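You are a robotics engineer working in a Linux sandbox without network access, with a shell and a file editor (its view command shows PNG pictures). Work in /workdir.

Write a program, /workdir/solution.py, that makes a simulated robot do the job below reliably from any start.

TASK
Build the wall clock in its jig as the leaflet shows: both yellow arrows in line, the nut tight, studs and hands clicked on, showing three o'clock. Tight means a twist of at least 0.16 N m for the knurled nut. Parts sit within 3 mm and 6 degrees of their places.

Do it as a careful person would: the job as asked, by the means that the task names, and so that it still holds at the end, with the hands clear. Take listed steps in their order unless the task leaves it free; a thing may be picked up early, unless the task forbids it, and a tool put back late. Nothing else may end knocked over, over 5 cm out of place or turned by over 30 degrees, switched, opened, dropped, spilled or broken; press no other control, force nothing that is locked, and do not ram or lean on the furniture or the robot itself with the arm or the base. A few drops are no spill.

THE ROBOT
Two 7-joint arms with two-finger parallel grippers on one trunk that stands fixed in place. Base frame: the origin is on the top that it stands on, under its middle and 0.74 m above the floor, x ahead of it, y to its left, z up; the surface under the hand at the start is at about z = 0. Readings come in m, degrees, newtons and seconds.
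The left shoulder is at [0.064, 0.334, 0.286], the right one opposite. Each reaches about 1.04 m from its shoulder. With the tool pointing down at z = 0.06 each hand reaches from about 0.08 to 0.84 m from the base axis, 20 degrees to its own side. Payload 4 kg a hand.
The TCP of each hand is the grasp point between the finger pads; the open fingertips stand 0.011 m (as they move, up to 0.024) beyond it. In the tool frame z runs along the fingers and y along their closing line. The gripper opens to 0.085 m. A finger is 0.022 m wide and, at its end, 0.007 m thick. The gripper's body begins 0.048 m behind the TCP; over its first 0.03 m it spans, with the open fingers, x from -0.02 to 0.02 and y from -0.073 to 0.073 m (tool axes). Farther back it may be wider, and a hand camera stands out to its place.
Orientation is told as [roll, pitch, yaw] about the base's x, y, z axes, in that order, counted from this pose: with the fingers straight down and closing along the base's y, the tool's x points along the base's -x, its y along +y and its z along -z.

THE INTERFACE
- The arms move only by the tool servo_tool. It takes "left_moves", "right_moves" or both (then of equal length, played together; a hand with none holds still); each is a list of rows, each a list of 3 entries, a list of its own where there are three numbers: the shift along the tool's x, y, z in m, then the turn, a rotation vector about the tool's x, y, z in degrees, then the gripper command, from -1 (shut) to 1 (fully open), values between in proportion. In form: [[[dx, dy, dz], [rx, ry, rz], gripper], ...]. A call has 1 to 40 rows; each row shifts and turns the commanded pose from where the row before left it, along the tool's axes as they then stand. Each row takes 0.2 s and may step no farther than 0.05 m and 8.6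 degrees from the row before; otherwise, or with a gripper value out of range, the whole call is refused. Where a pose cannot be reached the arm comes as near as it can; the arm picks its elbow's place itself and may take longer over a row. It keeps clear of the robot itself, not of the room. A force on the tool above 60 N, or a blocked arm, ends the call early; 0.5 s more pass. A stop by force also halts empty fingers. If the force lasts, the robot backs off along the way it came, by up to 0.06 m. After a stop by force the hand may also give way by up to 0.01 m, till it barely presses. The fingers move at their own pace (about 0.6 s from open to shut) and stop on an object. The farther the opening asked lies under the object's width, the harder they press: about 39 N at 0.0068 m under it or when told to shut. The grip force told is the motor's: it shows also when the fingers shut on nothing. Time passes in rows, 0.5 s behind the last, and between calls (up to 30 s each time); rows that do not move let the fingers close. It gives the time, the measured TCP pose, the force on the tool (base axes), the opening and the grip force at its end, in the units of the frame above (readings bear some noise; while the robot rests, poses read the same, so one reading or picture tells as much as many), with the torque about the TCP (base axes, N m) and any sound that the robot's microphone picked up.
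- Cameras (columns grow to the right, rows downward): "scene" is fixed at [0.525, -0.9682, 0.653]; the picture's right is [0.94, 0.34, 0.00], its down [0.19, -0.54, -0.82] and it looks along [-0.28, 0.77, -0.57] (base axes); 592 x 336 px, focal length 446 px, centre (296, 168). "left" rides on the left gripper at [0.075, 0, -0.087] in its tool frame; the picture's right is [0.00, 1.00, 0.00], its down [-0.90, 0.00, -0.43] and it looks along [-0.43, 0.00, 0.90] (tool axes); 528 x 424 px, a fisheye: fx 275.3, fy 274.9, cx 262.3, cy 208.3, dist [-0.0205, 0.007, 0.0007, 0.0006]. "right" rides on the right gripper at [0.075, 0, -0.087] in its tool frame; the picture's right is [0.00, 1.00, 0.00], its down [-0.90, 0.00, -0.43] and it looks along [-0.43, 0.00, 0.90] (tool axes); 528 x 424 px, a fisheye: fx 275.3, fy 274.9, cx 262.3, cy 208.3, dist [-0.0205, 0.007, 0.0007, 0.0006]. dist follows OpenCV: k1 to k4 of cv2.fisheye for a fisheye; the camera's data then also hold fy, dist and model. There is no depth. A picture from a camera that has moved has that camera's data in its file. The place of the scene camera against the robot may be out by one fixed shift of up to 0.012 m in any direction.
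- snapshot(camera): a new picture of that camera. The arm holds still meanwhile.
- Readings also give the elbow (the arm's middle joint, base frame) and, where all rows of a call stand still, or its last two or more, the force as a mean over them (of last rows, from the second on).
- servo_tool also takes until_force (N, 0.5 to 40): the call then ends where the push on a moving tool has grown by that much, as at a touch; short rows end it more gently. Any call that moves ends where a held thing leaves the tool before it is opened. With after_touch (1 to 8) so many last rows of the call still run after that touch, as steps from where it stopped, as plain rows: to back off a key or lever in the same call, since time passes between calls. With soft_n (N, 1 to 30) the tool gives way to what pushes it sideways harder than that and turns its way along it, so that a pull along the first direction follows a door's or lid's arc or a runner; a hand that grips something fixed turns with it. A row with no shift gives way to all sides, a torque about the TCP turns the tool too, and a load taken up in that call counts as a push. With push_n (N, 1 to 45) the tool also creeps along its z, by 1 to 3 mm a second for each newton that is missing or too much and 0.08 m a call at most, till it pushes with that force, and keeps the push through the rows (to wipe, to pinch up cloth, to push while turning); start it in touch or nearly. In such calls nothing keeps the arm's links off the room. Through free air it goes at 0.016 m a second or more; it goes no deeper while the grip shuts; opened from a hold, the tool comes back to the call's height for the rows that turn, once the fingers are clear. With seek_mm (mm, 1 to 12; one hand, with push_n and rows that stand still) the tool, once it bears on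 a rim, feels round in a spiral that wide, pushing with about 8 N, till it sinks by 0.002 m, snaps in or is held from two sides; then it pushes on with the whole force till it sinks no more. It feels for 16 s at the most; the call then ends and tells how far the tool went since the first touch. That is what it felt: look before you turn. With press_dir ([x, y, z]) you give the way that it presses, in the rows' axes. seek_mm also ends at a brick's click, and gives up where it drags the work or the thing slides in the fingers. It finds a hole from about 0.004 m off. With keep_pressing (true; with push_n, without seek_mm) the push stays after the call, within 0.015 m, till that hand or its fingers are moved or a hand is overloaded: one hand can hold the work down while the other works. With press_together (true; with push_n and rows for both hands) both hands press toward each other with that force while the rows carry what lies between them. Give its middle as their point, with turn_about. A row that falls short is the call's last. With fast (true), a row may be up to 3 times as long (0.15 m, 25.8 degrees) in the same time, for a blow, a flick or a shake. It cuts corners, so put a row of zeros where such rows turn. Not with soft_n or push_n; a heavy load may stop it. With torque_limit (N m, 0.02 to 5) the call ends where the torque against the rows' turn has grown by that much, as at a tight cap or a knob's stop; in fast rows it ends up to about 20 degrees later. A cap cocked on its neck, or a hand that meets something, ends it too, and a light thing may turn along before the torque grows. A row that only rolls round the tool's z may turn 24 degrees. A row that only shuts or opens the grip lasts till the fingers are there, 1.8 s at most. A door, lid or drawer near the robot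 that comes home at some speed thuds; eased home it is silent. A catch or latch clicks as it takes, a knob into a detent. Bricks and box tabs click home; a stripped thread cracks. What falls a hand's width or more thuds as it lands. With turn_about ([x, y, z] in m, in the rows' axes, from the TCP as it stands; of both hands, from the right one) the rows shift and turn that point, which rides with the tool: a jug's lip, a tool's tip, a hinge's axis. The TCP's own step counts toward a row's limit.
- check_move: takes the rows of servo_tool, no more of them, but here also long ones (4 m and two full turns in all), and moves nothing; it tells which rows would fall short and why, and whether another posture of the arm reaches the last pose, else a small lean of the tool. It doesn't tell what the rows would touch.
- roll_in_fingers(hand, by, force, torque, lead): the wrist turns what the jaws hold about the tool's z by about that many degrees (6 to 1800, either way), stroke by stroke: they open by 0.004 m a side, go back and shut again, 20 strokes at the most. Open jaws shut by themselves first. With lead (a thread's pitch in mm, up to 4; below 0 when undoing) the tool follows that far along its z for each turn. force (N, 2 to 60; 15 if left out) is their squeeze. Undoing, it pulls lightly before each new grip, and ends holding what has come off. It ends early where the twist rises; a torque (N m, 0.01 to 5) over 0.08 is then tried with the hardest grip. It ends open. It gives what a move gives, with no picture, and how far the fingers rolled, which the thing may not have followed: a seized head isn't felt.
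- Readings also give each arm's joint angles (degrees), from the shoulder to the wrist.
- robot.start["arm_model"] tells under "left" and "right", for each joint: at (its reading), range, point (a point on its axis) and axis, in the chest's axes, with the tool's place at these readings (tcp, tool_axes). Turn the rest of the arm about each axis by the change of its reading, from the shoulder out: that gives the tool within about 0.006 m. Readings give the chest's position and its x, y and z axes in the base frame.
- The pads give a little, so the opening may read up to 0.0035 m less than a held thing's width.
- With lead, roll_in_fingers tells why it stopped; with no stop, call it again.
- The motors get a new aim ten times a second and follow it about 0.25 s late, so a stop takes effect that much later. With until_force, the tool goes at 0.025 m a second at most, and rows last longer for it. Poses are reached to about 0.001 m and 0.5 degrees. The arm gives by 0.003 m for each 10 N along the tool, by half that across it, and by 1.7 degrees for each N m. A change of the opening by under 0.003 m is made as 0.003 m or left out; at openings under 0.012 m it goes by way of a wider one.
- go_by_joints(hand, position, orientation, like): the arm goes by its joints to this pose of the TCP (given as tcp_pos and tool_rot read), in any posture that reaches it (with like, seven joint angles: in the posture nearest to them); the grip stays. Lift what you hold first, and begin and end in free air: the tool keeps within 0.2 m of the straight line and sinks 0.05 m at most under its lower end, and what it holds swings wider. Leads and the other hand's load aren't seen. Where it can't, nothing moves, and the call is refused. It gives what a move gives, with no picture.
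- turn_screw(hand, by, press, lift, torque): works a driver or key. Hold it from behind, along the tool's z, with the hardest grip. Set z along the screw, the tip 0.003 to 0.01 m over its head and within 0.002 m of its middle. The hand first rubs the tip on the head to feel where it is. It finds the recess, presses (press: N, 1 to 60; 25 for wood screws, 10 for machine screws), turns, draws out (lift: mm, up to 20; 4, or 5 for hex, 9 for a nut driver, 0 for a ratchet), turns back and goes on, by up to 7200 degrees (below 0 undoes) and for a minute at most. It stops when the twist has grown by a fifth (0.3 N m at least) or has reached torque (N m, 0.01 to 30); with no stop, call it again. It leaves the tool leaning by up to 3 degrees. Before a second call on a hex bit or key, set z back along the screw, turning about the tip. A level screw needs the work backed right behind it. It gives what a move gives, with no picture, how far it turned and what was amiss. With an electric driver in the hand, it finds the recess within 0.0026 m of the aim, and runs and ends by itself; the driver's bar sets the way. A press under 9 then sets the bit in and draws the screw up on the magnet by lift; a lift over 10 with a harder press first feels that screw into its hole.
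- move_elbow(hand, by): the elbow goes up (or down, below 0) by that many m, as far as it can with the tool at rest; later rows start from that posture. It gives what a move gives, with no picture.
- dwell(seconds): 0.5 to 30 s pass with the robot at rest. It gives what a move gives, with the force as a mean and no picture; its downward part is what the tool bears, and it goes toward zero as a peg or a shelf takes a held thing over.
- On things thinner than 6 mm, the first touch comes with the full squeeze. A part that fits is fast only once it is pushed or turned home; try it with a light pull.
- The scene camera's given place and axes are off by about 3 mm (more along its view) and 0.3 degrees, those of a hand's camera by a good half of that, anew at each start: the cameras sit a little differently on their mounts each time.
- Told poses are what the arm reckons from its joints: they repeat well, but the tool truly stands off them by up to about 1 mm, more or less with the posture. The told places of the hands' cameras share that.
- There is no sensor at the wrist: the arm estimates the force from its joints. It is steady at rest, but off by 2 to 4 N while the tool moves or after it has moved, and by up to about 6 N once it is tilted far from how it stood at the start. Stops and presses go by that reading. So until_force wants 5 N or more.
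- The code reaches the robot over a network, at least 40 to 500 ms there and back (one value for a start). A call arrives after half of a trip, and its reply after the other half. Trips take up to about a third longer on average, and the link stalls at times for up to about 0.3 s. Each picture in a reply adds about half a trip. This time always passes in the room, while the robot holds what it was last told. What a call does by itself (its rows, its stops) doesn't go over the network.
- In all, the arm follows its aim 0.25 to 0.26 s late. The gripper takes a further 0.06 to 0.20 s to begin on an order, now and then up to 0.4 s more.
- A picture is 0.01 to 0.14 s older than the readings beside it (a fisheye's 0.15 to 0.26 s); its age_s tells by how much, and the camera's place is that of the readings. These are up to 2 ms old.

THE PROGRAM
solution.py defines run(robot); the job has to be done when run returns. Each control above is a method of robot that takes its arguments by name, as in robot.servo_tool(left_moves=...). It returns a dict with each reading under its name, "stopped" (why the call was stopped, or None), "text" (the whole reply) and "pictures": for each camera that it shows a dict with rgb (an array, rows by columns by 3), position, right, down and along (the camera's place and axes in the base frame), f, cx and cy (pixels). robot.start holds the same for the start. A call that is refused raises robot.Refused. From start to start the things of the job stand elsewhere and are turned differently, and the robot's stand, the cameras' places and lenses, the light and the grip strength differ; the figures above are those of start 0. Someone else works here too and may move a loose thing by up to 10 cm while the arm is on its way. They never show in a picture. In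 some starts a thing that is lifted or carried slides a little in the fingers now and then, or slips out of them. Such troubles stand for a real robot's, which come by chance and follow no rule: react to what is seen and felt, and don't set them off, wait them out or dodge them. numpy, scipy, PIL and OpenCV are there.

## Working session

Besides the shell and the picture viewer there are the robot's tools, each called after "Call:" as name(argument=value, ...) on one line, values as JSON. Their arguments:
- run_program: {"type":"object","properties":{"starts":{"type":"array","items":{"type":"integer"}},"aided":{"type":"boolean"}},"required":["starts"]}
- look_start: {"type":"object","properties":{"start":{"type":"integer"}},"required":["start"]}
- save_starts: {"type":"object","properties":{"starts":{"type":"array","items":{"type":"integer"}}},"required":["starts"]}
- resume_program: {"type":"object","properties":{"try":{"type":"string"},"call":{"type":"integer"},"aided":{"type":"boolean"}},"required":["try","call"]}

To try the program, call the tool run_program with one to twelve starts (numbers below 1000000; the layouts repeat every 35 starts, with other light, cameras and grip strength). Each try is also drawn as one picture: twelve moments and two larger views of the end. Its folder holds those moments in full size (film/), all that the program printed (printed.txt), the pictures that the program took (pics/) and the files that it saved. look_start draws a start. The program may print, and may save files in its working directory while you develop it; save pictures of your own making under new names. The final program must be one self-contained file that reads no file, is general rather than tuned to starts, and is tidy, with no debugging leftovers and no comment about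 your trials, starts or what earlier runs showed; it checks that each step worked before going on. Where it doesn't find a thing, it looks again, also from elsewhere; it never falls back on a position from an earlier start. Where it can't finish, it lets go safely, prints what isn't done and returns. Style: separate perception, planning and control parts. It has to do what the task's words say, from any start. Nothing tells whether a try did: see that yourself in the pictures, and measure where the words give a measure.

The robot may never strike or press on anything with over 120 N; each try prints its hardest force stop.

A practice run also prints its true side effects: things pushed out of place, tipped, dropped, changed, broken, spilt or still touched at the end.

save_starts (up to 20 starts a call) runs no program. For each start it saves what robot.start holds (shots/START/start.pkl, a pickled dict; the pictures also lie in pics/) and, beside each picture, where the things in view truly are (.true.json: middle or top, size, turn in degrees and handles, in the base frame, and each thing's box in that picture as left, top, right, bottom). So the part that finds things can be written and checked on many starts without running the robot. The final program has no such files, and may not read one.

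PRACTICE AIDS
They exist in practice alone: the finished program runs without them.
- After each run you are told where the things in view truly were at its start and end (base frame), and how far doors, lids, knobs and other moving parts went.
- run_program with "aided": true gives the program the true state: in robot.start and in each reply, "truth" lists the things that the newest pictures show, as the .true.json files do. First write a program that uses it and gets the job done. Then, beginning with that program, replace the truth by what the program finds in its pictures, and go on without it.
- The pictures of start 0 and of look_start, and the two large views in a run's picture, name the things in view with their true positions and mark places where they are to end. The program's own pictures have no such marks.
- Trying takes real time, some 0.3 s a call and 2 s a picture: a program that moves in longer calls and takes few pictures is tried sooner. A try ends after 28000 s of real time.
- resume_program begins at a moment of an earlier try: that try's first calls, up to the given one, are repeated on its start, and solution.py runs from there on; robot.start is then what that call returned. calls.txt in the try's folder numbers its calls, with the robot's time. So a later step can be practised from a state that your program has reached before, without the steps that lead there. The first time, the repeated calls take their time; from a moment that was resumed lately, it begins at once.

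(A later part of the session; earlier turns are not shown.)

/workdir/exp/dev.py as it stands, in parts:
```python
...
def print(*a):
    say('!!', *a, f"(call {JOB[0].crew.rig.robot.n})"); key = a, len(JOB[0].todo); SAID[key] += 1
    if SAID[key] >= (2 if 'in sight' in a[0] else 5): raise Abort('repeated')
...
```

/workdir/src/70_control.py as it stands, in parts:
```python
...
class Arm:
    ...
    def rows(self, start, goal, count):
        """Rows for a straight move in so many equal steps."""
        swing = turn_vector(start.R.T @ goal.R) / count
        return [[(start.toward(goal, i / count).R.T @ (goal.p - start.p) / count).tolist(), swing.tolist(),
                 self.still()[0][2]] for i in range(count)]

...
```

Call:
run_program(starts=[188,189,190,191,194,197,199,200,202,203,204,205], aided=true)

```text
start 188: the program ran to its end; ended at 2016 s after 920 calls; force stops 0; side effects: none; picture: runs/035_start188/film.png
truly, at the start (base frame, m): clock movement middle [0.139, -0.192, 0.026], turned -155.0 degrees; rubber washer middle [0.356, -0.302, 0.019], turned -45.0 degrees; poured disc middle [0.214, 0.066, 0.057], turned -20.0 degrees; steel washer middle [0.392, -0.339, 0.019], turned -45.0 degrees; knurled nut middle [0.429, -0.376, 0.022], turned 45.0 degrees; hour hand middle [0.409, -0.293, 0.022], turned -45.0 degrees; minute hand middle [0.445, -0.272, 0.022], turned -135.0 degrees; gold hour stud middle [0.478, -0.068, 0.008], turned 116.0 degrees; white hour stud middle [0.641, -0.22, 0.006], turned -146.0 degrees; white hour stud middle [0.406, -0.007, 0.006], turned -38.0 degrees; gold hour stud middle [0.35, -0.427, 0.008], turned 45.0 degrees; white hour stud middle [0.284, -0.229, 0.008], turned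 -95.0 degrees; white hour stud middle [0.439, -0.055, 0.006], turned -7.0 degrees; gold hour stud middle [0.362, -0.035, 0.008], turned 174.0 degrees; white hour stud middle [0.214, -0.087, 0.006], turned -44.0 degrees; white hour stud middle [0.213, -0.384, 0.006], turned 157.0 degrees
truly, at the end (base frame, m): poured disc middle [0.324, -0.129, 0.059], turned -45.0 degrees; knurled nut middle [0.324, -0.128, 0.071], turned -51.0 degrees; hour hand middle [0.339, -0.142, 0.08], turned -41.0 degrees; minute hand middle [0.346, -0.109, 0.088], turned -48.0 degrees; gold hour stud middle [0.272, -0.181, 0.067], turned 130.0 degrees; white hour stud middle [0.253, -0.148, 0.067], turned -97.0 degrees; white hour stud middle [0.253, -0.11, 0.067], turned -14.0 degrees; gold hour stud middle [0.377, -0.181, 0.067], turned 63.0 degrees; white hour stud middle [0.343, -0.057, 0.067], turned 80.0 degrees; white hour stud middle [0.305, -0.2, 0.067], turned 170.0 degrees; gold hour stud middle [0.272, -0.076, 0.067], turned 171.0 degrees; white hour stud middle [0.344, -0.2, 0.067], turned -154.0 degrees; white hour stud middle [0.396, -0.109, 0.067], turned -113.0 degrees; gold hour stud middle [0.377, -0.076, 0.067], turned 29.0 degrees; white hour stud middle [0.396, -0.148, 0.067], turned 97.0 degrees; white hour stud middle [0.305, -0.057, 0.067], turned 12.0 degrees

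start 189: the program ran to its end; ended at 3105 s after 1573 calls; force stops 1, the hardest at 60 N; side effects: none; picture: runs/035_start189/film.png
truly, at the start (base frame, m): clock movement middle [0.198, -0.242, 0.026], turned 131.0 degrees; rubber washer middle [0.32, -0.267, 0.019], turned -45.0 degrees; poured disc middle [0.179, 0.101, 0.057], turned -20.0 degrees; steel washer middle [0.357, -0.303, 0.019], turned -45.0 degrees; knurled nut middle [0.394, -0.34, 0.022], turned 45.0 degrees; hour hand middle [0.394, -0.277, 0.022], turned -57.0 degrees; minute hand middle [0.417, -0.247, 0.026], turned -136.0 degrees; gold hour stud middle [0.591, -0.174, 0.008], turned -8.0 degrees; white hour stud middle [0.236, -0.186, 0.006], turned -78.0 degrees; white hour stud middle [0.242, -0.332, 0.006], turned -43.0 degrees; gold hour stud middle [0.536, -0.316, 0.008], turned 125.0 degrees; white hour stud middle [0.343, 0.006, 0.006], turned -115.0 degrees; white hour stud middle [0.172, -0.019, 0.006], turned 85.0 degrees; gold hour stud middle [0.363, -0.457, 0.008], turned 31.0 degrees; white hour stud middle [0.138, -0.098, 0.006], turned -138.0 degrees; white hour stud middle [0.289, 0.061, 0.006], turned 142.0 degrees
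truly, at the end (base frame, m): clock movement middle [0.295, -0.087, 0.066], turned -46.0 degrees; poured disc middle [0.289, -0.093, 0.059], turned -47.0 degrees; knurled nut middle [0.288, -0.093, 0.071], turned 53.0 degrees; hour hand middle [0.301, -0.109, 0.08], turned -51.0 degrees; minute hand middle [0.223, -0.228, 0.005], turned 31.0 degrees; gold hour stud middle [0.234, -0.143, 0.067], turned -5.0 degrees; white hour stud middle [0.267, -0.164, 0.067], turned -145.0 degrees; white hour stud middle [0.359, -0.115, 0.067], turned 50.0 degrees; gold hour stud middle [0.339, -0.147, 0.067], turned 150.0 degrees; white hour stud middle [0.31, -0.022, 0.067], turned 114.0 degrees; white hour stud middle [0.272, -0.021, 0.067], turned 125.0 degrees; gold hour stud middle [0.238, -0.039, 0.067], turned 44.0 degrees; white hour stud middle [0.216, -0.109, 0.067], turned -5.0 degrees; white hour stud middle [0.305, -0.165, 0.067], turned 119.0 degrees; gold hour stud middle [0.343, -0.042, 0.067], turned -99.0 degrees; white hour stud middle [0.361, -0.076, 0.067], turned -58.0 degrees

start 190: the program ran to its end; ended at 3109 s after 1396 calls; force stops 0; side effects: none; picture: runs/035_start190/film.png
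truly, at the start (base frame, m): clock movement middle [0.132, -0.15, 0.026], turned 45.0 degrees; rubber washer middle [0.356, -0.302, 0.019], turned -45.0 degrees; poured disc middle [0.214, 0.066, 0.057], turned -20.0 degrees; steel washer middle [0.391, -0.339, 0.019], turned -43.0 degrees; knurled nut middle [0.454, -0.357, 0.012], turned 42.0 degrees; hour hand middle [0.425, -0.294, 0.021], turned -45.0 degrees; minute hand middle [0.455, -0.262, 0.02], turned -139.0 degrees; gold hour stud middle [0.697, -0.275, 0.008], turned -67.0 degrees; white hour stud middle [0.172, -0.219, 0.006], turned -3.0 degrees; white hour stud middle [0.364, -0.485, 0.006], turned 139.0 degrees; gold hour stud middle [0.25, -0.366, 0.008], turned -33.0 degrees; white hour stud middle [0.627, -0.167, 0.006], turned -45.0 degrees; white hour stud middle [0.405, 0.009, 0.006], turned 12.0 degrees; gold hour stud middle [0.493, -0.399, 0.008], turned -60.0 degrees; white hour stud middle [0.56, -0.373, 0.006], turned -16.0 degrees; white hour stud middle [0.44, -0.041, 0.006], turned -2.0 degrees
truly, at the end (base frame, m): clock movement middle [0.33, -0.123, 0.066], turned -45.0 degrees; poured disc middle [0.324, -0.13, 0.059], turned -46.0 degrees; knurled nut middle [0.324, -0.13, 0.071], turned 41.0 degrees; hour hand middle [0.34, -0.141, 0.075], turned -62.0 degrees; minute hand middle [0.455, -0.262, 0.02], turned -139.0 degrees; gold hour stud middle [0.375, -0.183, 0.067], turned -60.0 degrees; white hour stud middle [0.306, -0.058, 0.067], turned -121.0 degrees; white hour stud middle [0.342, -0.202, 0.067], turned 99.0 degrees; gold hour stud middle [0.378, -0.078, 0.067], turned -62.0 degrees; white hour stud middle [0.345, -0.059, 0.067], turned -55.0 degrees;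 white hour stud middle [0.252, -0.147, 0.067], turned -132.0 degrees; gold hour stud middle [0.271, -0.181, 0.067], turned -44.0 degrees; white hour stud middle [0.395, -0.15, 0.067], turned 89.0 degrees; white hour stud middle [0.253, -0.109, 0.067], turned -110.0 degrees; gold hour stud middle [0.273, -0.076, 0.067], turned -150.0 degrees; white hour stud middle [0.396, -0.112, 0.067], turned -77.0 degrees

start 191: the program ran to its end; ended at 2280 s after 974 calls; force stops 0; side effects: none; picture: runs/035_start191/film.png
truly, at the start (base frame, m): clock movement middle [0.092, -0.196, 0.026], turned 83.0 degrees; rubber washer middle [0.356, -0.302, 0.019], turned -45.0 degrees; poured disc middle [0.214, 0.066, 0.057], turned -20.0 degrees; steel washer middle [0.392, -0.339, 0.019], turned -45.0 degrees; knurled nut middle [0.429, -0.375, 0.022], turned 45.0 degrees; hour hand middle [0.414, -0.308, 0.022], turned -43.0 degrees; minute hand middle [0.453, -0.264, 0.021], turned -137.0 degrees; gold hour stud middle [0.555, -0.444, 0.008], turned -3.0 degrees; white hour stud middle [0.211, -0.316, 0.006], turned -121.0 degrees; white hour stud middle [0.246, -0.192, 0.006], turned -138.0 degrees; gold hour stud middle [0.434, -0.042, 0.008], turned 179.0 degrees; white hour stud middle [0.381, -0.029, 0.006], turned -54.0 degrees; white hour stud middle [0.269, -0.015, 0.006], turned -164.0 degrees; gold hour stud middle [0.606, -0.289, 0.008], turned 145.0 degrees; white hour stud middle [0.501, -0.314, 0.016], turned 152.0 degrees; white hour stud middle [0.277, -0.328, 0.006], turned 92.0 degrees
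truly, at the end (base frame, m): poured disc middle [0.323, -0.129, 0.059], turned -46.0 degrees; knurled nut middle [0.323, -0.129, 0.071], turned 17.0 degrees; hour hand middle [0.338, -0.142, 0.08], turned -42.0 degrees; minute hand middle [0.345, -0.109, 0.088], turned -48.0 degrees; gold hour stud middle [0.27, -0.18, 0.067], turned 18.0 degrees; white hour stud middle [0.306, -0.057, 0.067], turned 129.0 degrees; white hour stud middle [0.302, -0.2, 0.067], turned -32.0 degrees; gold hour stud middle [0.273, -0.075, 0.068], turned -164.0 degrees; white hour stud middle [0.252, -0.108, 0.067], turned -177.0 degrees; white hour stud middle [0.344, -0.058, 0.067], turned -66.0 degrees; gold hour stud middle [0.377, -0.078, 0.067], turned 159.0 degrees; white hour stud middle [0.395, -0.112, 0.067], turned 179.0 degrees; white hour stud middle [0.394, -0.15, 0.067], turned 44.0 degrees; gold hour stud middle [0.374, -0.183, 0.067], turned -150.0 degrees; white hour stud middle [0.251, -0.146, 0.067], turned -45.0 degrees; white hour stud middle [0.341, -0.201, 0.067], turned -127.0 degrees

start 194: the program ran to its end; ended at 1579 s after 775 calls; force stops 0; side effects: none; picture: runs/035_start194/film.png
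truly, at the start (base frame, m): clock movement middle [0.087, -0.126, 0.026], turned -146.0 degrees; rubber washer middle [0.356, -0.302, 0.019], turned -45.0 degrees; poured disc middle [0.214, 0.066, 0.057], turned -20.0 degrees; steel washer middle [0.392, -0.339, 0.019], turned -45.0 degrees; knurled nut middle [0.468, -0.344, 0.012], turned 49.0 degrees; hour hand middle [0.409, -0.293, 0.022], turned -45.0 degrees; minute hand middle [0.444, -0.272, 0.022], turned -135.0 degrees; gold hour stud middle [0.265, -0.264, 0.008], turned 72.0 degrees; white hour stud middle [0.587, -0.15, 0.006], turned -116.0 degrees; white hour stud middle [0.631, -0.223, 0.006], turned 97.0 degrees; gold hour stud middle [0.393, -0.222, 0.007], turned -135.0 degrees; white hour stud middle [0.328, -0.044, 0.012], turned -3.0 degrees; white hour stud middle [0.702, -0.252, 0.006], turned 135.0 degrees; gold hour stud middle [0.31, -0.345, 0.008], turned -170.0 degrees; white hour stud middle [0.344, -0.005, 0.006], turned 169.0 degrees; white hour stud middle [0.426, -0.443, 0.006], turned -50.0 degrees
truly, at the end (base frame, m): clock movement middle [0.33, -0.123, 0.066], turned -45.0 degrees; poured disc middle [0.323, -0.129, 0.078], turned -45.0 degrees; steel washer middle [0.392, -0.339, 0.019], turned -45.0 degrees; knurled nut middle [0.468, -0.344, 0.012], turned 49.0 degrees; hour hand middle [0.409, -0.293, 0.022], turned -45.0 degrees; minute hand middle [0.444, -0.272, 0.022], turned -135.0 degrees; gold hour stud middle [0.265, -0.264, 0.008], turned 72.0 degrees; white hour stud middle [0.587, -0.15, 0.006], turned -116.0 degrees; white hour stud middle [0.631, -0.223, 0.006], turned 97.0 degrees; gold hour stud middle [0.222, -0.247, 0.008], turned 61.0 degrees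; white hour stud middle [0.342, 0.043, 0.006], turned -106.0 degrees; white hour stud middle [0.702, -0.252, 0.006], turned 135.0 degrees; gold hour stud middle [0.31, -0.345, 0.008], turned -170.0 degrees; white hour stud middle [0.426, -0.443, 0.006], turned -50.0 degrees; white hour stud middle [0.183, -0.048, 0.006], turned -13.0 degrees; white hour stud middle [0.369, -0.412, 0.006], turned 172.0 degrees

start 197: the program ran to its end; ended at 2073 s after 1040 calls; force stops 0; side effects: none; picture: runs/035_start197/film.png
truly, at the start (base frame, m): clock movement middle [0.123, -0.214, 0.026], turned 63.0 degrees; rubber washer middle [0.356, -0.302, 0.019], turned -45.0 degrees; poured disc middle [0.214, 0.066, 0.057], turned -20.0 degrees; steel washer middle [0.392, -0.339, 0.019], turned -45.0 degrees; knurled nut middle [0.441, -0.358, 0.012], turned 63.0 degrees; hour hand middle [0.409, -0.293, 0.022], turned -45.0 degrees; minute hand middle [0.468, -0.288, 0.019], turned -135.0 degrees; gold hour stud middle [0.417, -0.089, 0.008], turned -97.0 degrees; white hour stud middle [0.428, -0.033, 0.006], turned -38.0 degrees; white hour stud middle [0.187, -0.269, 0.006], turned -10.0 degrees; gold hour stud middle [0.188, -0.149, 0.008], turned -70.0 degrees; white hour stud middle [0.509, -0.348, 0.006], turned -52.0 degrees; white hour stud middle [0.441, -0.119, 0.006], turned 76.0 degrees; gold hour stud middle [0.342, -0.441, 0.008], turned 56.0 degrees; white hour stud middle [0.581, -0.304, 0.006], turned -155.0 degrees; white hour stud middle [0.194, -0.062, 0.006], turned -11.0 degrees
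truly, at the end (base frame, m): clock movement middle [0.33, -0.123, 0.066], turned -45.0 degrees; poured disc middle [0.324, -0.129, 0.059], turned -45.0 degrees; knurled nut middle [0.323, -0.129, 0.071], turned 56.0 degrees; hour hand middle [0.337, -0.143, 0.08], turned -47.0 degrees; minute hand middle [0.344, -0.108, 0.088], turned -45.0 degrees; gold hour stud middle [0.271, -0.181, 0.067], turned -108.0 degrees; white hour stud middle [0.252, -0.147, 0.067], turned 74.0 degrees; white hour stud middle [0.305, -0.057, 0.067], turned -11.0 degrees; gold hour stud middle [0.376, -0.181, 0.068], turned -41.0 degrees; white hour stud middle [0.395, -0.11, 0.067], turned -4.0 degrees; white hour stud middle [0.304, -0.2, 0.067], turned -78.0 degrees; gold hour stud middle [0.376, -0.076, 0.067], turned 84.0 degrees; white hour stud middle [0.342, -0.2, 0.067], turned -97.0 degrees; white hour stud middle [0.343, -0.057, 0.067], turned 175.0 degrees; gold hour stud middle [0.271, -0.076, 0.067], turned -110.0 degrees; white hour stud middle [0.252, -0.109, 0.067], turned -95.0 degrees

start 199: the program ran to its end; ended at 1066 s after 524 calls; force stops 0; side effects: none; picture: runs/035_start199/film.png
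truly, at the start (base frame, m): clock movement middle [0.085, -0.096, 0.026], turned 79.0 degrees; rubber washer middle [0.32, -0.267, 0.019], turned -45.0 degrees; poured disc middle [0.179, 0.101, 0.057], turned -20.0 degrees; steel washer middle [0.357, -0.303, 0.019], turned -45.0 degrees; knurled nut middle [0.41, -0.322, 0.012], turned 49.0 degrees; hour hand middle [0.374, -0.258, 0.022], turned -45.0 degrees; minute hand middle [0.409, -0.237, 0.022], turned -135.0 degrees; gold hour stud middle [0.452, -0.415, 0.008], turned -63.0 degrees; white hour stud middle [0.409, -0.1, 0.006], turned -61.0 degrees; white hour stud middle [0.193, -0.016, 0.006], turned 53.0 degrees; gold hour stud middle [0.322, -0.156, 0.014], turned 3.0 degrees; white hour stud middle [0.323, 0.085, 0.006], turned -165.0 degrees; white hour stud middle [0.633, -0.257, 0.006], turned 73.0 degrees; gold hour stud middle [0.434, -0.033, 0.008], turned 85.0 degrees; white hour stud middle [0.369, -0.08, 0.012], turned 22.0 degrees; white hour stud middle [0.562, -0.15, 0.006], turned -90.0 degrees
truly, at the end (base frame, m): clock movement middle [0.295, -0.086, 0.066], turned -45.0 degrees; rubber washer middle [0.289, -0.092, 0.057], turned -31.0 degrees; poured disc middle [0.288, -0.093, 0.059], turned -45.0 degrees; steel washer middle [0.357, -0.303, 0.019], turned -45.0 degrees; knurled nut middle [0.41, -0.322, 0.012], turned 49.0 degrees; hour hand middle [0.374, -0.258, 0.022], turned -45.0 degrees; minute hand middle [0.409, -0.237, 0.022], turned -135.0 degrees; gold hour stud middle [0.452, -0.415, 0.008], turned -63.0 degrees; white hour stud middle [0.409, -0.1, 0.006], turned -61.0 degrees; gold hour stud middle [0.176, -0.201, 0.008], turned -12.0 degrees; white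 hour stud middle [0.323, 0.085, 0.006], turned -165.0 degrees; white hour stud middle [0.633, -0.257, 0.006], turned 73.0 degrees; gold hour stud middle [0.434, -0.033, 0.008], turned 85.0 degrees; white hour stud middle [0.479, -0.041, 0.006], turned -30.0 degrees; white hour stud middle [0.562, -0.15, 0.006], turned -90.0 degrees; gold hour stud middle [0.215, -0.235, 0.008], turned 72.0 degrees

start 200: the program ran to its end; ended at 789 s after 396 calls; force stops 0; side effects: none; picture: runs/035_start200/film.png
truly, at the start (base frame, m): clock movement middle [0.185, -0.227, 0.026], turned 85.0 degrees; rubber washer middle [0.356, -0.302, 0.019], turned -45.0 degrees; poured disc middle [0.214, 0.066, 0.057], turned -20.0 degrees; steel washer middle [0.392, -0.339, 0.019], turned -45.0 degrees; knurled nut middle [0.453, -0.351, 0.012], turned 66.0 degrees; hour hand middle [0.409, -0.293, 0.022], turned -45.0 degrees; minute hand middle [0.444, -0.272, 0.022], turned -135.0 degrees; gold hour stud middle [0.491, -0.494, 0.008], turned -132.0 degrees; white hour stud middle [0.261, -0.354, 0.006], turned 150.0 degrees; white hour stud middle [0.609, -0.282, 0.006], turned -144.0 degrees; gold hour stud middle [0.503, -0.061, 0.008], turned -176.0 degrees; white hour stud middle [0.281, -0.259, 0.006], turned -52.0 degrees; white hour stud middle [0.631, -0.167, 0.006], turned -54.0 degrees; gold hour stud middle [0.332, 0.022, 0.008], turned 107.0 degrees; white hour stud middle [0.598, -0.338, 0.006], turned 2.0 degrees; white hour stud middle [0.224, -0.308, 0.006], turned 178.0 degrees
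truly, at the end (base frame, m): clock movement middle [0.33, -0.123, 0.066], turned -45.0 degrees; rubber washer middle [0.233, -0.248, 0.001], turned -39.0 degrees; poured disc middle [0.214, 0.066, 0.057], turned -20.0 degrees; steel washer middle [0.392, -0.339, 0.019], turned -45.0 degrees; knurled nut middle [0.453, -0.351, 0.012], turned 66.0 degrees; hour hand middle [0.409, -0.293, 0.022], turned -45.0 degrees; minute hand middle [0.444, -0.272, 0.022], turned -135.0 degrees; gold hour stud middle [0.491, -0.494, 0.008], turned -132.0 degrees; white hour stud middle [0.261, -0.354, 0.006], turned 150.0 degrees; white hour stud middle [0.609, -0.282, 0.006], turned -144.0 degrees; gold hour stud middle [0.503, -0.061, 0.008], turned -176.0 degrees; white hour stud middle [0.281, -0.259, 0.006], turned -52.0 degrees; white hour stud middle [0.631, -0.167, 0.006], turned -54.0 degrees; gold hour stud middle [0.332, 0.022, 0.008], turned 107.0 degrees; white hour stud middle [0.598, -0.338, 0.006], turned 2.0 degrees; white hour stud middle [0.172, -0.384, 0.006], turned -86.0 degrees

start 202: the program ran to its end; ended at 588 s after 333 calls; force stops 0; side effects: none; picture: runs/035_start202/film.png
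truly, at the start (base frame, m): clock movement middle [0.135, -0.148, 0.026], turned 19.0 degrees; rubber washer middle [0.356, -0.302, 0.019], turned -45.0 degrees; poured disc middle [0.214, 0.066, 0.057], turned -20.0 degrees; steel washer middle [0.392, -0.339, 0.019], turned -45.0 degrees; knurled nut middle [0.445, -0.358, 0.012], turned 52.0 degrees; hour hand middle [0.416, -0.305, 0.021], turned -43.0 degrees; minute hand middle [0.444, -0.272, 0.022], turned -135.0 degrees; gold hour stud middle [0.49, -0.08, 0.008], turned 95.0 degrees; white hour stud middle [0.626, -0.29, 0.006], turned -92.0 degrees; white hour stud middle [0.301, -0.294, 0.006], turned 33.0 degrees; gold hour stud middle [0.475, -0.325, 0.016], turned 36.0 degrees; white hour stud middle [0.551, -0.129, 0.006], turned 40.0 degrees; white hour stud middle [0.446, -0.113, 0.006], turned -122.0 degrees; gold hour stud middle [0.447, -0.492, 0.008], turned 111.0 degrees; white hour stud middle [0.402, -0.002, 0.006], turned -92.0 degrees; white hour stud middle [0.624, -0.142, 0.006], turned 170.0 degrees
truly, at the end (base frame, m): clock movement middle [0.33, -0.122, 0.066], turned -45.0 degrees; rubber washer middle [0.166, -0.117, 0.001], turned -85.0 degrees; poured disc middle [0.214, 0.066, 0.057], turned -20.0 degrees; steel washer middle [0.392, -0.339, 0.019], turned -45.0 degrees; knurled nut middle [0.445, -0.358, 0.012], turned 52.0 degrees; hour hand middle [0.416, -0.305, 0.021], turned -43.0 degrees; minute hand middle [0.444, -0.272, 0.022], turned -135.0 degrees; gold hour stud middle [0.49, -0.08, 0.008], turned 95.0 degrees; white hour stud middle [0.626, -0.29, 0.006], turned -92.0 degrees; white hour stud middle [0.301, -0.294, 0.006], turned 33.0 degrees; gold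 hour stud middle [0.475, -0.325, 0.016], turned 36.0 degrees; white hour stud middle [0.551, -0.129, 0.006], turned 40.0 degrees; white hour stud middle [0.446, -0.113, 0.006], turned -122.0 degrees; gold hour stud middle [0.447, -0.492, 0.008], turned 111.0 degrees; white hour stud middle [0.402, -0.002, 0.006], turned -92.0 degrees; white hour stud middle [0.624, -0.142, 0.006], turned 170.0 degrees

start 203: the program ran to its end; ended at 1983 s after 957 calls; force stops 0; side effects: none; picture: runs/035_start203/film.png
truly, at the start (base frame, m): clock movement middle [0.088, -0.136, 0.026], turned 32.0 degrees; rubber washer middle [0.356, -0.302, 0.019], turned -45.0 degrees; poured disc middle [0.214, 0.066, 0.057], turned -20.0 degrees; steel washer middle [0.392, -0.339, 0.019], turned -45.0 degrees; knurled nut middle [0.429, -0.375, 0.022], turned 45.0 degrees; hour hand middle [0.409, -0.293, 0.022], turned -45.0 degrees; minute hand middle [0.444, -0.272, 0.022], turned -135.0 degrees; gold hour stud middle [0.457, -0.092, 0.008], turned 166.0 degrees; white hour stud middle [0.665, -0.274, 0.006], turned 34.0 degrees; white hour stud middle [0.606, -0.338, 0.006], turned 91.0 degrees; gold hour stud middle [0.528, -0.072, 0.008], turned 34.0 degrees; white hour stud middle [0.385, -0.231, 0.006], turned 134.0 degrees; gold hour stud middle [0.2, -0.163, 0.008], turned -140.0 degrees; white hour stud middle [0.629, -0.217, 0.006], turned 165.0 degrees; white hour stud middle [0.292, -0.296, 0.006], turned 32.0 degrees; gold hour stud middle [0.288, -0.398, 0.008], turned 21.0 degrees
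truly, at the end (base frame, m): poured disc middle [0.323, -0.129, 0.059], turned -45.0 degrees; knurled nut middle [0.323, -0.129, 0.071], turned 43.0 degrees; hour hand middle [0.337, -0.143, 0.08], turned -48.0 degrees; minute hand middle [0.345, -0.109, 0.088], turned -48.0 degrees; gold hour stud middle [0.375, -0.181, 0.067], turned 164.0 degrees; white hour stud middle [0.395, -0.11, 0.067], turned 84.0 degrees; white hour stud middle [0.395, -0.148, 0.067], turned 102.0 degrees; gold hour stud middle [0.271, -0.076, 0.067], turned 63.0 degrees; white hour stud middle [0.343, -0.057, 0.067], turned 159.0 degrees; white hour stud middle [0.303, -0.2, 0.067], turned -72.0 degrees; gold hour stud middle [0.271, -0.181, 0.067], turned -147.0 degrees; white hour stud middle [0.252, -0.109, 0.067], turned -38.0 degrees; white hour stud middle [0.252, -0.147, 0.067], turned 27.0 degrees; gold hour stud middle [0.376, -0.077, 0.067], turned 28.0 degrees; white hour stud middle [0.342, -0.2, 0.067], turned -83.0 degrees; white hour stud middle [0.305, -0.057, 0.067], turned -100.0 degrees

start 204: the program ran to its end; ended at 2185 s after 1025 calls; force stops 0; side effects: none; picture: runs/035_start204/film.png
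truly, at the start (base frame, m): clock movement middle [0.174, -0.158, 0.026], turned 132.0 degrees; rubber washer middle [0.356, -0.302, 0.019], turned -45.0 degrees; poured disc middle [0.214, 0.066, 0.057], turned -20.0 degrees; steel washer middle [0.392, -0.339, 0.019], turned -45.0 degrees; knurled nut middle [0.456, -0.355, 0.012], turned 32.0 degrees; hour hand middle [0.409, -0.293, 0.022], turned -45.0 degrees; minute hand middle [0.459, -0.273, 0.024], turned -130.0 degrees; gold hour stud middle [0.613, -0.272, 0.008], turned 95.0 degrees; white hour stud middle [0.483, -0.401, 0.006], turned 122.0 degrees; white hour stud middle [0.525, -0.371, 0.006], turned -160.0 degrees; gold hour stud middle [0.526, -0.431, 0.008], turned 125.0 degrees; white hour stud middle [0.317, 0.01, 0.006], turned 61.0 degrees; white hour stud middle [0.215, -0.465, 0.006], turned -125.0 degrees; gold hour stud middle [0.478, -0.108, 0.008], turned 57.0 degrees; white hour stud middle [0.344, -0.407, 0.006], turned 6.0 degrees; white hour stud middle [0.418, -0.433, 0.006], turned -131.0 degrees
truly, at the end (base frame, m): poured disc middle [0.323, -0.128, 0.059], turned -46.0 degrees; knurled nut middle [0.324, -0.128, 0.071], turned 39.0 degrees; hour hand middle [0.338, -0.142, 0.08], turned -43.0 degrees; minute hand middle [0.345, -0.108, 0.088], turned -47.0 degrees; gold hour stud middle [0.376, -0.076, 0.067], turned 114.0 degrees; white hour stud middle [0.342, -0.2, 0.067], turned 65.0 degrees; white hour stud middle [0.395, -0.11, 0.067], turned -109.0 degrees; gold hour stud middle [0.375, -0.181, 0.067], turned 143.0 degrees; white hour stud middle [0.252, -0.108, 0.067], turned 90.0 degrees; white hour stud middle [0.303, -0.199, 0.067], turned -76.0 degrees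; gold hour stud middle [0.27, -0.179, 0.067], turned 33.0 degrees; white hour stud middle [0.344, -0.057, 0.067], turned 21.0 degrees; white hour stud middle [0.395, -0.148, 0.067], turned -90.0 degrees; gold hour stud middle [0.272, -0.075, 0.067], turned -94.0 degrees; white hour stud middle [0.305, -0.056, 0.067], turned 107.0 degrees; white hour stud middle [0.252, -0.146, 0.067], turned -155.0 degrees

start 205: the program ran to its end; ended at 1938 s after 914 calls; force stops 0; side effects: none; picture: runs/035_start205/film.png
truly, at the start (base frame, m): clock movement middle [0.101, -0.125, 0.026], turned 145.0 degrees; rubber washer middle [0.356, -0.302, 0.019], turned -45.0 degrees; poured disc middle [0.214, 0.066, 0.057], turned -20.0 degrees; steel washer middle [0.392, -0.339, 0.019], turned -45.0 degrees; knurled nut middle [0.443, -0.356, 0.012], turned 36.0 degrees; hour hand middle [0.409, -0.293, 0.022], turned -45.0 degrees; minute hand middle [0.452, -0.255, 0.012], turned -124.0 degrees; gold hour stud middle [0.565, -0.31, 0.008], turned -49.0 degrees; white hour stud middle [0.195, -0.376, 0.006], turned 10.0 degrees; white hour stud middle [0.319, -0.248, 0.006], turned -42.0 degrees; gold hour stud middle [0.455, -0.08, 0.008], turned 25.0 degrees; white hour stud middle [0.384, -0.008, 0.006], turned 11.0 degrees; white hour stud middle [0.494, -0.061, 0.006], turned -38.0 degrees; gold hour stud middle [0.484, -0.411, 0.008], turned -57.0 degrees; white hour stud middle [0.593, -0.414, 0.006], turned 153.0 degrees; white hour stud middle [0.518, -0.373, 0.006], turned 171.0 degrees
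truly, at the end (base frame, m): clock movement middle [0.33, -0.123, 0.066], turned -45.0 degrees; poured disc middle [0.324, -0.129, 0.059], turned -45.0 degrees; knurled nut middle [0.324, -0.129, 0.071], turned -70.0 degrees; hour hand middle [0.339, -0.143, 0.08], turned -43.0 degrees; minute hand middle [0.344, -0.108, 0.088], turned -44.0 degrees; gold hour stud middle [0.377, -0.181, 0.067], turned -33.0 degrees; white hour stud middle [0.253, -0.148, 0.067], turned -16.0 degrees; white hour stud middle [0.396, -0.148, 0.067], turned -3.0 degrees; gold hour stud middle [0.272, -0.077, 0.067], turned 44.0 degrees; white hour stud middle [0.344, -0.2, 0.067], turned -123.0 degrees; white hour stud middle [0.252, -0.11, 0.067], turned -136.0 degrees; gold hour stud middle [0.376, -0.076, 0.068], turned -41.0 degrees; white hour stud middle [0.305, -0.058, 0.067], turned -110.0 degrees; white hour stud middle [0.395, -0.109, 0.067], turned -42.0 degrees; gold hour stud middle [0.272, -0.181, 0.067], turned -55.0 degrees; white hour stud middle [0.343, -0.057, 0.067], turned -169.0 degrees
```

```bash
cd /workdir && cat tools/ev.sh tools/lg.sh; for s in 188 189 190 191 194 197 199 200 202 203 204 205; do echo "--- $s"; grep '^!!' runs/035_start$s/log.txt | cut -c1-130 | head -24; done
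```

```text
#!/bin/bash
# ev.sh run [from-line-pattern] [n] [width]: events without the raw calls
grep -v '^ ' /workdir/runs/$1/log.txt | sed -E 's/ cpu [0-9.]+$//; s/ +/ /g; s/\[ /[/g' | awk -v p="${2:-.}" '$0~p{on=1} on' | head -${3:-60} | cut -c1-${4:-190}
#!/bin/bash
# lg.sh run [from-call]: short log
awk -v from="${2:-0}" '/^  #/{split($1,a,"#"); on=(a[2]+0>=from)} on||from==0{print}' /workdir/runs/$1/log.txt | grep -v 'snapshot' | sed -E "s/(left|right) joints allow a turn about the tool's z of: \[[^]]*\]( \| )?//g; s/ q=\[[^]]*\]//g; s/stopped in row ([0-9]+) \((left|right) hand\): the force on the tool changed by as much as was asked; the commanded pose now lies on the row's line, as far along as the tool got/STOP\1/g; s/servo_tool //; s/ +/ /g" | grep -v -E '^ TEXT ?(STOP[0-9]*)?$' | cut -c1-${3:-330}
--- 188
!! Setback: the white stud isn't where it was. (call 542)
!! The clock is built. (call 912)
!! END 2009.4 cpu 281.112334779 MB 169
--- 189
!! Setback: the fingers missed the white stud. (call 179)
!! Setback: the white stud isn't where it was. (call 213)
!! Setback: the white stud isn't where it was. (call 419)
!! Setback: the disc doesn't sit right yet. (call 456)
!! Setback: the white stud isn't where it was. (call 623)
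!! Setback: the fingers missed the white stud. (call 968)
!! Setback: there is no free way for the right arm. (call 1016)
!! Setback: the left arm didn't get through: stopped (left hand): the held thing left the tool; the commanded pose is now the meas
!! Setback: the left arm didn't get through: stopped in row 5 (left hand): the held thing left the tool; the commanded pose is now
!! Setback: the fingers missed the minute hand. (call 1491)
!! ABORT time
!! END 3100.8 cpu 538.817265605 MB 199
--- 190
!! Setback: the white stud isn't where it was. (call 219)
!! Setback: the white stud isn't where it was. (call 230)
!! Setback: the fingers missed the white stud. (call 246)
!! Setback: the knurled nut isn't where it was. (call 402)
!! Setback: the hour hand doesn't show on its seat. (call 939)
!! ABORT time
!! END 3105.3 cpu 677.249344887 MB 207
--- 191
!! The clock is built. (call 969)
!! END 2274.1 cpu 296.772444033 MB 178
--- 194
!! Setback: the movement doesn't go onto its seat. (call 344)
!! Setback: the disc isn't where it should be. (call 461)
!! Setback: no disc is in sight. (call 672)
!! Setback: no disc is in sight. (call 769)
!! ABORT repeated
!! END 1567.6 cpu 223.063647893 MB 218
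--- 197
!! Setback: the right arm didn't get through: stopped in row 1 (right hand): the held thing left the tool; the commanded pose is n
!! Setback: the left arm didn't get through: stopped in row 5 (left hand): the held thing left the tool; the commanded pose is now
!! Setback: the left arm didn't get through: stopped in row 6 (left hand): the held thing left the tool; the commanded pose is now
!! Setback: the minute hand doesn't show on the shaft. (call 1028)
!! Setback: the minute hand doesn't show on the shaft. (call 1031)
!! The clock is built. (call 1035)
!! END 2067.8 cpu 298.321197538 MB 181
--- 199
!! Setback: something is in the way at the gold stud. (call 175)
!! Setback: the movement isn't where it was. (call 226)
!! Setback: the fingers missed the rubber washer. (call 270)
!! Setback: the disc doesn't sit right yet. (call 323)
!! Setback: the disc isn't where it should be. (call 363)
!! Setback: the disc isn't where it should be. (call 402)
!! Setback: the disc isn't where it should be. (call 442)
!! Setback: the disc isn't where it should be. (call 490)
!! Setback: the disc isn't where it should be. (call 521)
!! ABORT repeated
!! END 1065.8 cpu 162.814393236 MB 192
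--- 200
!! Setback: the gold stud isn't where it was. (call 160)
!! Setback: the movement isn't where it was. (call 171)
!! Setback: the movement isn't where it was. (call 182)
!! Setback: the rubber washer isn't where it was. (call 222)
!! Setback: the left arm didn't get through: stopped in row 2 (left hand): the held thing left the tool; the commanded pose is now
!! Setback: the fingers missed the rubber washer. (call 260)
!! Setback: the fingers missed the rubber washer. (call 277)
!! Setback: the rubber washer slipped out of the fingers. (call 294)
!! Setback: the fingers missed the rubber washer. (call 321)
!! Setback: the rubber washer slipped out of the fingers. (call 338)
!! Setback: the fingers missed the rubber washer. (call 365)
!! Setback: the rubber washer isn't where it was. (call 376)
!! Setback: the fingers missed the rubber washer. (call 393)
!! ABORT repeated
!! END 784.4 cpu 292.924674038 MB 189
--- 202
!! Setback: the white stud isn't where it was. (call 173)
!! Setback: the white stud isn't where it was. (call 184)
!! Setback: the fingers missed the rubber washer. (call 238)
!! Setback: the clock doesn't show in its jig. (call 256)
!! Setback: the fingers missed the rubber washer. (call 279)
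!! Setback: the fingers missed the rubber washer. (call 296)
!! Setback: the fingers missed the rubber washer. (call 313)
!! Setback: the fingers missed the rubber washer. (call 330)
!! ABORT repeated
!! END 584.5 cpu 120.246390852 MB 182
--- 203
!! Setback: the left arm fell short. (call 1)
!! The clock is built. (call 948)
!! END 1976.6 cpu 272.608779022 MB 183
--- 204
!! Setback: there is no free way for the right arm. (call 326)
!! Setback: the white stud isn't where it was. (call 499)
!! Setback: the right arm didn't get through: stopped (right hand): the held thing left the tool; the commanded pose is now the me
!! Setback: the fingers missed the white stud. (call 847)
!! The clock is built. (call 1016)
!! END 2179.2 cpu 347.003229527 MB 199
--- 205
!! Setback: the minute hand doesn't show on the shaft. (call 901)
!! Setback: the minute hand doesn't show on the shaft. (call 904)
!! Setback: the minute hand doesn't show on the shaft. (call 906)
!! Setback: the minute hand doesn't show on the shaft. (call 908)
!! Setback: the minute hand doesn't show on the shaft. (call 911)
!! ABORT repeated
!! END 1934.0 cpu 306.397623629 MB 192
```

```bash
cd /workdir && tools/ev.sh 035_start202 'rubber' 32 200; tools/lg.sh 035_start202 228 260 | head -42
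```

```text
> stock ['v0058', 'v0061'] at [-101.7 -149.6 12.2]: ['rubb 0.80'] hour hand@[-60.1 -176.6 11.2] tilt 23 yaw -88.0 tr 0.74; steel washer@[-100.8 -200.5 19.8] tilt 180 yaw 13.1 tr 0.81; rubber washer@[-
> stock ['v0064', 'v0067'] at [153. -87.7 12.2]: ['gold 0.57'] gold stud@[151.8 -86.2 6.7] tilt 0 yaw -54.7 tr 0.68
> stock ['v0070', 'v0073'] at [-171.4 -348. 12.3]: ['gold 0.45'] gold stud@[-171.6 -345. 6.8] tilt 0 yaw 52.3 tr 0.54
> stock ['v0089', 'v0092'] at [-17.5 -386.4 12.4]: ['gold 0.68'] gold stud@[-17.3 -386.7 6.9] tilt 0 yaw -45.2 tr 0.65
> stock ['v0095', 'v0098'] at [-22.6 -102.7 12.2]: ['whit 0.70'] white stud@[-19.1 -105.8 6.1] tilt 90 yaw 130.6 tr 0.43
> stock ['v0101', 'v0104'] at [100.1 -77.3 12.2]: ['whit 0.60'] gold stud@[151.8 -86.2 6.7] tilt 0 yaw -54.7 tr 0.68; white stud@[95.3 -78.1 6.1] tilt 90 yaw 13.2 tr 0.49
> stock ['v0107', 'v0110'] at [157.3 -163. 12.2]: ['whit 0.56'] white stud@[161. -164.6 6.2] tilt 90 yaw 174.5 tr 0.51
> stock ['v0116', 'v0119'] at [-33.2 161.1 11.9]: ['whit 0.61'] white stud@[-30.3 157.2 5.9] tilt 90 yaw 108.3 tr 0.56
> stock ['v0125', 'v0128'] at [146.1 34.5 12.1]: ['whit 0.57'] white stud@[143.9 30.7 6. ] tilt 90 yaw 43.1 tr 0.58
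> stock ['v0139', 'v0142'] at [-442.2 -245.3 12.2]: ['whit 0.40'] 
> stock ['v0145', 'v0148'] at [205.2 -228.2 12.3]: ['whit 0.39'] white stud@[202.5 -223.4 6.3] tilt 90 yaw -55.3 tr 0.66
> stock ['v0151', 'v0154'] at [-3.5 -96.4 12.2]: ['whit 0.38'] white stud@[-17.8 -104.3 6.1] tilt 90 yaw 132.5 tr 0.53
> stock ['v0157', 'v0160'] at [-434. -264. 12.2]: ['whit 0.37'] 
> stock ['v0163', 'v0166'] at [97.8 -326.5 12.4]: ['whit 0.37'] white stud@[96.6 -331.2 6.3] tilt 90 yaw 41.2 tr 0.44
> inventory movement:1 minute hand:1 hour hand:1 knurled nut:1 rubber washer:1 steel washer:1 gold stud:4 white stud:8 disc:1 fixtures 4
== clear t=317 call 166
> move white stud@[-17.8 -104.3 6.1] tilt 90 yaw 132.5 tr 0.53 -> rest None left cost 1.3 slant 90 spare 6.0 w 11.8
> confirm v0173 False white stud@[-17.8 -104.3 6.1] tilt 90 yaw 132.5 tr 0.53
!! Setback: the white stud isn't where it was. (call 173)
== clear t=338 call 174
> stock ['v0177', 'v0180'] at [-18.6 -103.4 6.1]: ['whit 0.53'] white stud@[-20.4 -108.4 6.1] tilt 90 yaw 130.7 tr 0.53
> move white stud@[-20.4 -108.4 6.1] tilt 90 yaw 130.7 tr 0.53 -> rest None left cost 2.4 slant 90 spare 6.0 w 11.8
> confirm v0184 False white stud@[-20.4 -108.4 6.1] tilt 90 yaw 130.7 tr 0.53
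!! Setback: the white stud isn't where it was. (call 184)
== clear t=365 call 185
> stock ['v0188', 'v0191'] at [-21.2 -107.5 6.1]: ['whit 0.53'] white stud@[-19.3 -102.2 6.1] tilt 90 yaw 130.5 tr 0.63
> move white stud@[-19.3 -102.2 6.1] tilt 90 yaw 130.5 tr 0.63 -> rest None left cost 1.8 slant 90 spare 6.0 w 11.8
> confirm v0195 True white stud@[-18.4 -102.4 6.1] tilt 90 yaw 131.7 tr 0.63
== clear t=400 call 206
> stock ['v0209', 'v0212'] at [-156.1 -56. 4. ]: ['whit 1.00'] white stud@[-131.8 -103.7 6.1] tilt 90 yaw 167.9 tr 0.60; white stud@[-153.4 -55.4 6. ] tilt 90 yaw 114.2 tr 0.64
== movement t=406 call 212
> move movement@[-149.7 110.5 -1.2] tilt 0 yaw 64.1 tr 0.58 -> movement left cost 1.4 slant 0 spare 6.0 w 55.6
 #228 dwell {'seconds': 0.5} t=431.1 
> onseat ['v0229'] movement score 0.59 off [1. 1.4 2.6] yaw 0.2 cpu 0.1
== rubber washer t=431 call 229
> move rubber washer@[-100. -148. 18.1] tilt 0 yaw -81.8 tr 0.80 -> rubber washer left cost 0.7 slant 0 spare 6.0 w 26.0
 #230 {} t=435.6 l n=1 p=[ 322.7 -126.4 111.9] r=[0.1, -0.1, -45.0] F=[0.4, 1.0, -0.5] w=0.0382 g=0.0 
 #231 {} t=437.8 l n=8 p=[ 357.7 -301.8 82.5] r=[0.1, 0.6, -36.4] F=[0.2, 1.1, -1.8] w=0.0382 g=0.0 
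 #232 dwell {'seconds': 0.5} t=438.9 
> confirm v0233 True rubber washer@[ -99.3 -145.4 18.1] tilt 0 yaw -83.0 tr 0.80 cpu 0.1
 #234 {} t=440.0 l n=1 p=[ 356.2 -298.8 83. ] r=[-0.2, -0.1, -37.0] F=[0.7, 0.8, -1.4] w=0.0382 g=0.0 
 #235 {'until_force': 8.0} t=443.6 l n=15 p=[ 356.5 -299.2 37.8] r=[-0.2, -0.1, -37.0] F=[-0.7, 1.3, 0.0] w=0.0382 g=0.0 
 #236 {} t=444.6 l n=1 p=[ 355.5 -299.8 38. ] r=[-0.3, -0.1, -37.0] F=[-2.5, -0.1, 0.9] w=0.023 g=1.0 
 #237 {} t=445.6 l n=1 p=[ 356.9 -299.1 38.2] r=[-0.3, -0.1, -37.0] F=[-0.2, 0.8, 0.6] w=0.0382 g=0.1 
 #238 {} t=446.7 l n=2 p=[ 355.9 -299.1 82.7] r=[-0.3, 0.0, -37.0] F=[-0.4, 0.8, -0.6] w=0.0382 g=0.1 
!! Setback: the fingers missed the rubber washer. (call 238)
 #239 {'until_force': 15.0} t=448.6 l n=4 p=[ 356.6 -299.5 113.5] r=[-0.4, -0.1, -37.0] F=[0.1, 1.6, -0.7] w=0.0382 g=0.1 
== rubber washer t=449 call 239
 #240 {} t=453.5 l n=19 p=[ 411.6 -257. 106.5] r=[0.3, 0.2, 98.0] F=[0.0, 1.2, -1.0] w=0.0382 g=0.1 
 #241 dwell {'seconds': 0.5} t=454.6 
 #243 {} t=456.2 l n=4 p=[ 293.2 -273.2 106.9] r=[-0.2, 0.0, 97.8] F=[1.0, 1.9, -0.7] w=0.0382 g=0.0 
 #244 dwell {'seconds': 0.5} t=457.3 
> stock ['v0242', 'v0245'] at [ -99.3 -145.4 19.1]: ['rubb 0.80'] hour hand@[ -60.1 -176.6 11.2] tilt 23 yaw -88.0 tr 0.74; steel washer@[-100.8 -200.5 19.8] tilt 180 yaw 13.1 tr 0.81; white stud@[-131.8 -103.7 6.1] tilt 90 yaw 167.9 tr 0.60; rubber washer@[-1
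> move rubber washer@[-103.3 -146.5 18.1] tilt 0 yaw 27.2 tr 0.76 -> rubber washer left cost 0.5 slant 0 spare 6.0 w 26.0
 #246 {} t=462.7 l n=1 p=[ 292.9 -273.4 106.6] r=[0.0, -0.1, 97.8] F=[0.9, 1.3, -0.8] w=0.0382 g=0.0 
 #247 {} t=464.3 l n=5 p=[ 354.8 -303.4 83. ] r=[0.0, -0.2, 102.4] F=[0.1, 0.8, -1.7] w=0.0382 g=0.0 
 #248 dwell {'seconds': 0.5} t=465.4 
> confirm v0249 True rubber washer@[-103.1 -146.8 18.1] tilt 0 yaw 49.7 tr 0.76 cpu 0.1
 #250 {} t=466.5 l n=1 p=[ 354.5 -303.1 82.5] r=[-0.1, -0.1, 102.3] F=[0.4, 1.2, -1.1] w=0.0382 g=0.0 
 #251 {'until_force': 8.0} t=470.1 l n=15 p=[ 354.5 -303.2 37.6] r=[-0.1, -0.1, 102.3] F=[0.5, 2.2, -1.2] w=0.0382 g=0.0 
 #252 {} t=471.1 l n=1 p=[ 354.6 -303.2 38. ] r=[-0.1, -0.1, 102.3] F=[0.7, 1.5, -0.5] w=0.0248 g=5.4 
 #253 {} t=472.1 l n=2 p=[ 354.8 -302.5 87.9] r=[-0.1, -0.1, 102.4] F=[0.4, 1.9, -2.4] w=0.0248 g=4.6 
 #254 {} t=474.8 l n=8 p=[ 323. -124.5 129.9] r=[0.2, 0.0, 115.4] F=[-0.4, 1.9, -1.3] w=0.0248 g=4.8 
 #255 dwell {'seconds': 0.5} t=475.9 
> load v0256 rubber washer score 0.34 shift [-0.1 1.2 0. ] turn [ 7.2 1.4 -0. ]
> refit v0256 False movement@[ 1. 1.4 40. ] tilt 0 yaw 0.2 tr 1.00 cpu 0.1
!! Setback: the clock doesn't show in its jig. (call 256)
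 #257 {'until_force': 15.0} t=478.0 l n=4 p=[ 322.9 -125. 159.9] r=[0.1, -0.1, 115.3] F=[0.6, 1.4, -0.6] w=0.0248 g=5.3 
 #258 {} t=480.4 l n=8 p=[ 176.4 -116.8 62.5] r=[7.3, -1.6, 89.8] F=[1.0, 0.9, -1.4] w=0.0248 g=5.2 
 #259 {} t=481.3 l n=1 p=[ 177. -117.3 63. ] r=[7.4, -1.5, 89.8] F=[1.0, 0.7, -1.3] w=0.0248 g=5.6 
 #260 {'until_force': 10.0} t=483.1 l n=6 p=[ 175.6 -117.3 37.3] r=[7.4, -1.6, 89.8] F=[-1.0, 0.3, -1.7] w=0.0248 g=4.9 
 #261 {'until_force': 5.0} t=486.6 l n=14 p=[ 175.4 -117. 26. ] r=[7.4, -1.5, 89.8] F=[-0.9, 1.0, -0.5] w=0.0248 g=4.7 STOP14
 #262 {} t=487.6 l n=1 p=[ 175.4 -117. 25.9] r=[7.4, -1.5, 89.8] F=[-0.8, 0.6, -1.2] w=0.0382 g=0.0 
 #263 {} t=488.8 l n=3 p=[ 178.4 -118. 70.8] r=[7.3, -1.5, 89.8] F=[1.0, 0.2, -1.7] w=0.0382 g=0.2 
```

```bash
cd /workdir && cat > tools/grips.py <<'EOF'
"""grips.py kind run-prefixes: the readings at each closing on a kind"""
import sys,glob,re
kind=sys.argv[1]
for pre in sys.argv[2:]:
  for f in sorted(glob.glob(f'/workdir/runs/{pre}*/log.txt')):
    L=open(f).read().split('\n'); out=[]
    for i,l in enumerate(L):
        if l.startswith('> move '+kind):
            seen=False; rows=[]
            for m in L[i+1:i+60]:
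                if m.startswith(('==','> move')): break
                if m.startswith('> confirm'): seen=True; z=re.search(r'@\[(.*?)\]',m)[1].split()[-1]
                r=re.search(r"#(\d+) (\{.*?\}) .*? p=\[(.*?)\].* w=([\d.]+) g=([\d.]+)",m)
                if seen and r: rows.append(r)
            k=next((n for n in range(1,len(rows)) if float(rows[n][4])<float(rows[n-1][4])-0.002),None)
            if k: out.append(f"#{rows[k][1]} z{z}/{float(rows[k][3].split()[2]):.1f} w{float(rows[k][4])*1000:.1f} g{rows[k][5]}"+(f">{rows[k+1][5]}" if k+1<len(rows) else ''))
    print(f.split('/')[-2][4:],' | '.join(out))
EOF
python3 tools/grips.py rubber 035 034 033
```

```text
start188 
start189 
start190 
start191 
start194 
start197 
start199 
start200 
start202 
start203 
start204 
start205 
start141 
start142 
start146 
start148 
start152 
start157 
start158 
start160 
start161 
start163 
start166 
start171 
start0 
```

```bash
cd /workdir && grep -A3 -m1 '^> move rubber' runs/035_start202/log.txt | cut -c1-250; sed -i 's/(\\{\.\*?\\}) \.\*? p=/(\\S+) .*? p=/' tools/grips.py; python3 tools/grips.py rubber 035 034 032
```

```text
> move rubber washer@[-100.  -148.    18.1] tilt 0 yaw -81.8 tr 0.80 -> rubber washer left cost 0.7 slant 0 spare 6.0 w 26.0
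  #230 servo_tool {} t=435.6 l n=1 p=[ 322.7 -126.4  111.9] r=[0.1, -0.1, -45.0] F=[0.4, 1.0, -0.5] w=0.0382 g=0.0 q=[ 52  41 -14  85  12  54 156] 
  #231 servo_tool {} t=437.8 l n=8 p=[ 357.7 -301.8   82.5] r=[0.1, 0.6, -36.4] F=[0.2, 1.1, -1.8] w=0.0382 g=0.0 q=[ 62  69 -10  31  10  82 149] 
  #232 dwell {'seconds': 0.5} t=438.9 
start188 #230 z17.9/37.7 w24.4 g3.9>5.0
start189 #267 z18.1/37.8 w25.6 g5.5>6.1
start190 #301 z18.1/38.1 w24.5 g4.0>3.2
start191 #290 z18.2/37.6 w25.2 g7.4>6.9
start194 #381 z17.9/38.7 w25.5 g6.6>6.6
start197 #284 z17.8/37.6 w25.6 g7.2>7.0
start199 #268 z18.1/38.2 w23.6 g0.9>0.0 | #284 z18.1/38.7 w25.6 g7.9>7.5
start200 #236 z18.1/38.4 w24.3 g3.1>2.1 | #258 z0./24.2 w22.5 g3.2>0.1 | #275 z0./26.0 w21.9 g2.2>0.0 | #292 z0./23.9 w24.0 g2.2>0.0 | #319 z0./25.1 w23.7 g2.3>0.1 | #336 z0./25.4 w24.0 g2.2>0.1 | #363 z0./24.2 w23.7 g2.2>0.0 | #391 z0./24.2 w23.1 g1.5>0.1
start202 #236 z18.1/38.0 w23.0 g1.0>0.1 | #252 z18.1/38.0 w24.8 g5.4>4.6 | #277 z-0.1/25.2 w23.8 g1.7>0.1 | #294 z-0.1/25.3 w23.8 g3.6>0.0 | #311 z-0.1/24.7 w23.8 g2.1>0.0 | #328 z-0.1/24.0 w23.0 g2.8>0.1
start203 #283 z18./38.0 w25.5 g6.9>6.4
start204 #270 z18.1/37.7 w26.0 g7.7>7.7
start205 #224 z18./37.7 w24.7 g4.5>3.9
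start141 #256 z17.8/38.9 w25.6 g9.2>8.6
start142 #270 z18./38.8 w24.4 g4.9>4.6
start146 #490 z18.1/37.8 w25.2 g6.7>6.7
start148 #307 z18./38.6 w24.7 g5.7>5.1
start152 #205 z18.1/38.1 w25.3 g6.1>5.4
start157 #297 z18.1/38.5 w25.9 g6.0>5.8
start158 #263 z18./38.2 w25.6 g4.0>3.7
start160 #241 z18.1/38.0 w25.1 g6.0>5.6
start161 #261 z17.9/38.1 w25.2 g9.1>9.5
start163 #245 z18.1/38.2 w24.0 g1.5>0.1 | #261 z18.2/38.6 w22.8 g0.2>0.0 | #277 z18.1/38.3 w24.8 g3.6>3.6
start166 #236 z18.1/37.8 w25.7 g4.0>4.2
start171 
start105 #321 z18./37.8 w25.5 g9.9>10.3
start106 
start107 
start108 #254 z18./38.3 w25.2 g4.4>4.5
start109 #256 z17.8/39.1 w25.6 g7.2>9.7
start110 #244 z18./38.9 w25.5 g7.0>6.9
start111 #268 z18./37.9 w25.2 g5.8>5.4
start112 #234 z18.1/38.2 w25.2 g4.3>4.7
start113 
start114 #239 z18.2/38.4 w25.6 g3.7>4.4
start115 #282 z18.1/38.7 w25.1 g7.2>7.1
start116 #176 z18.2/39.0 w25.3 g5.4>4.9
```

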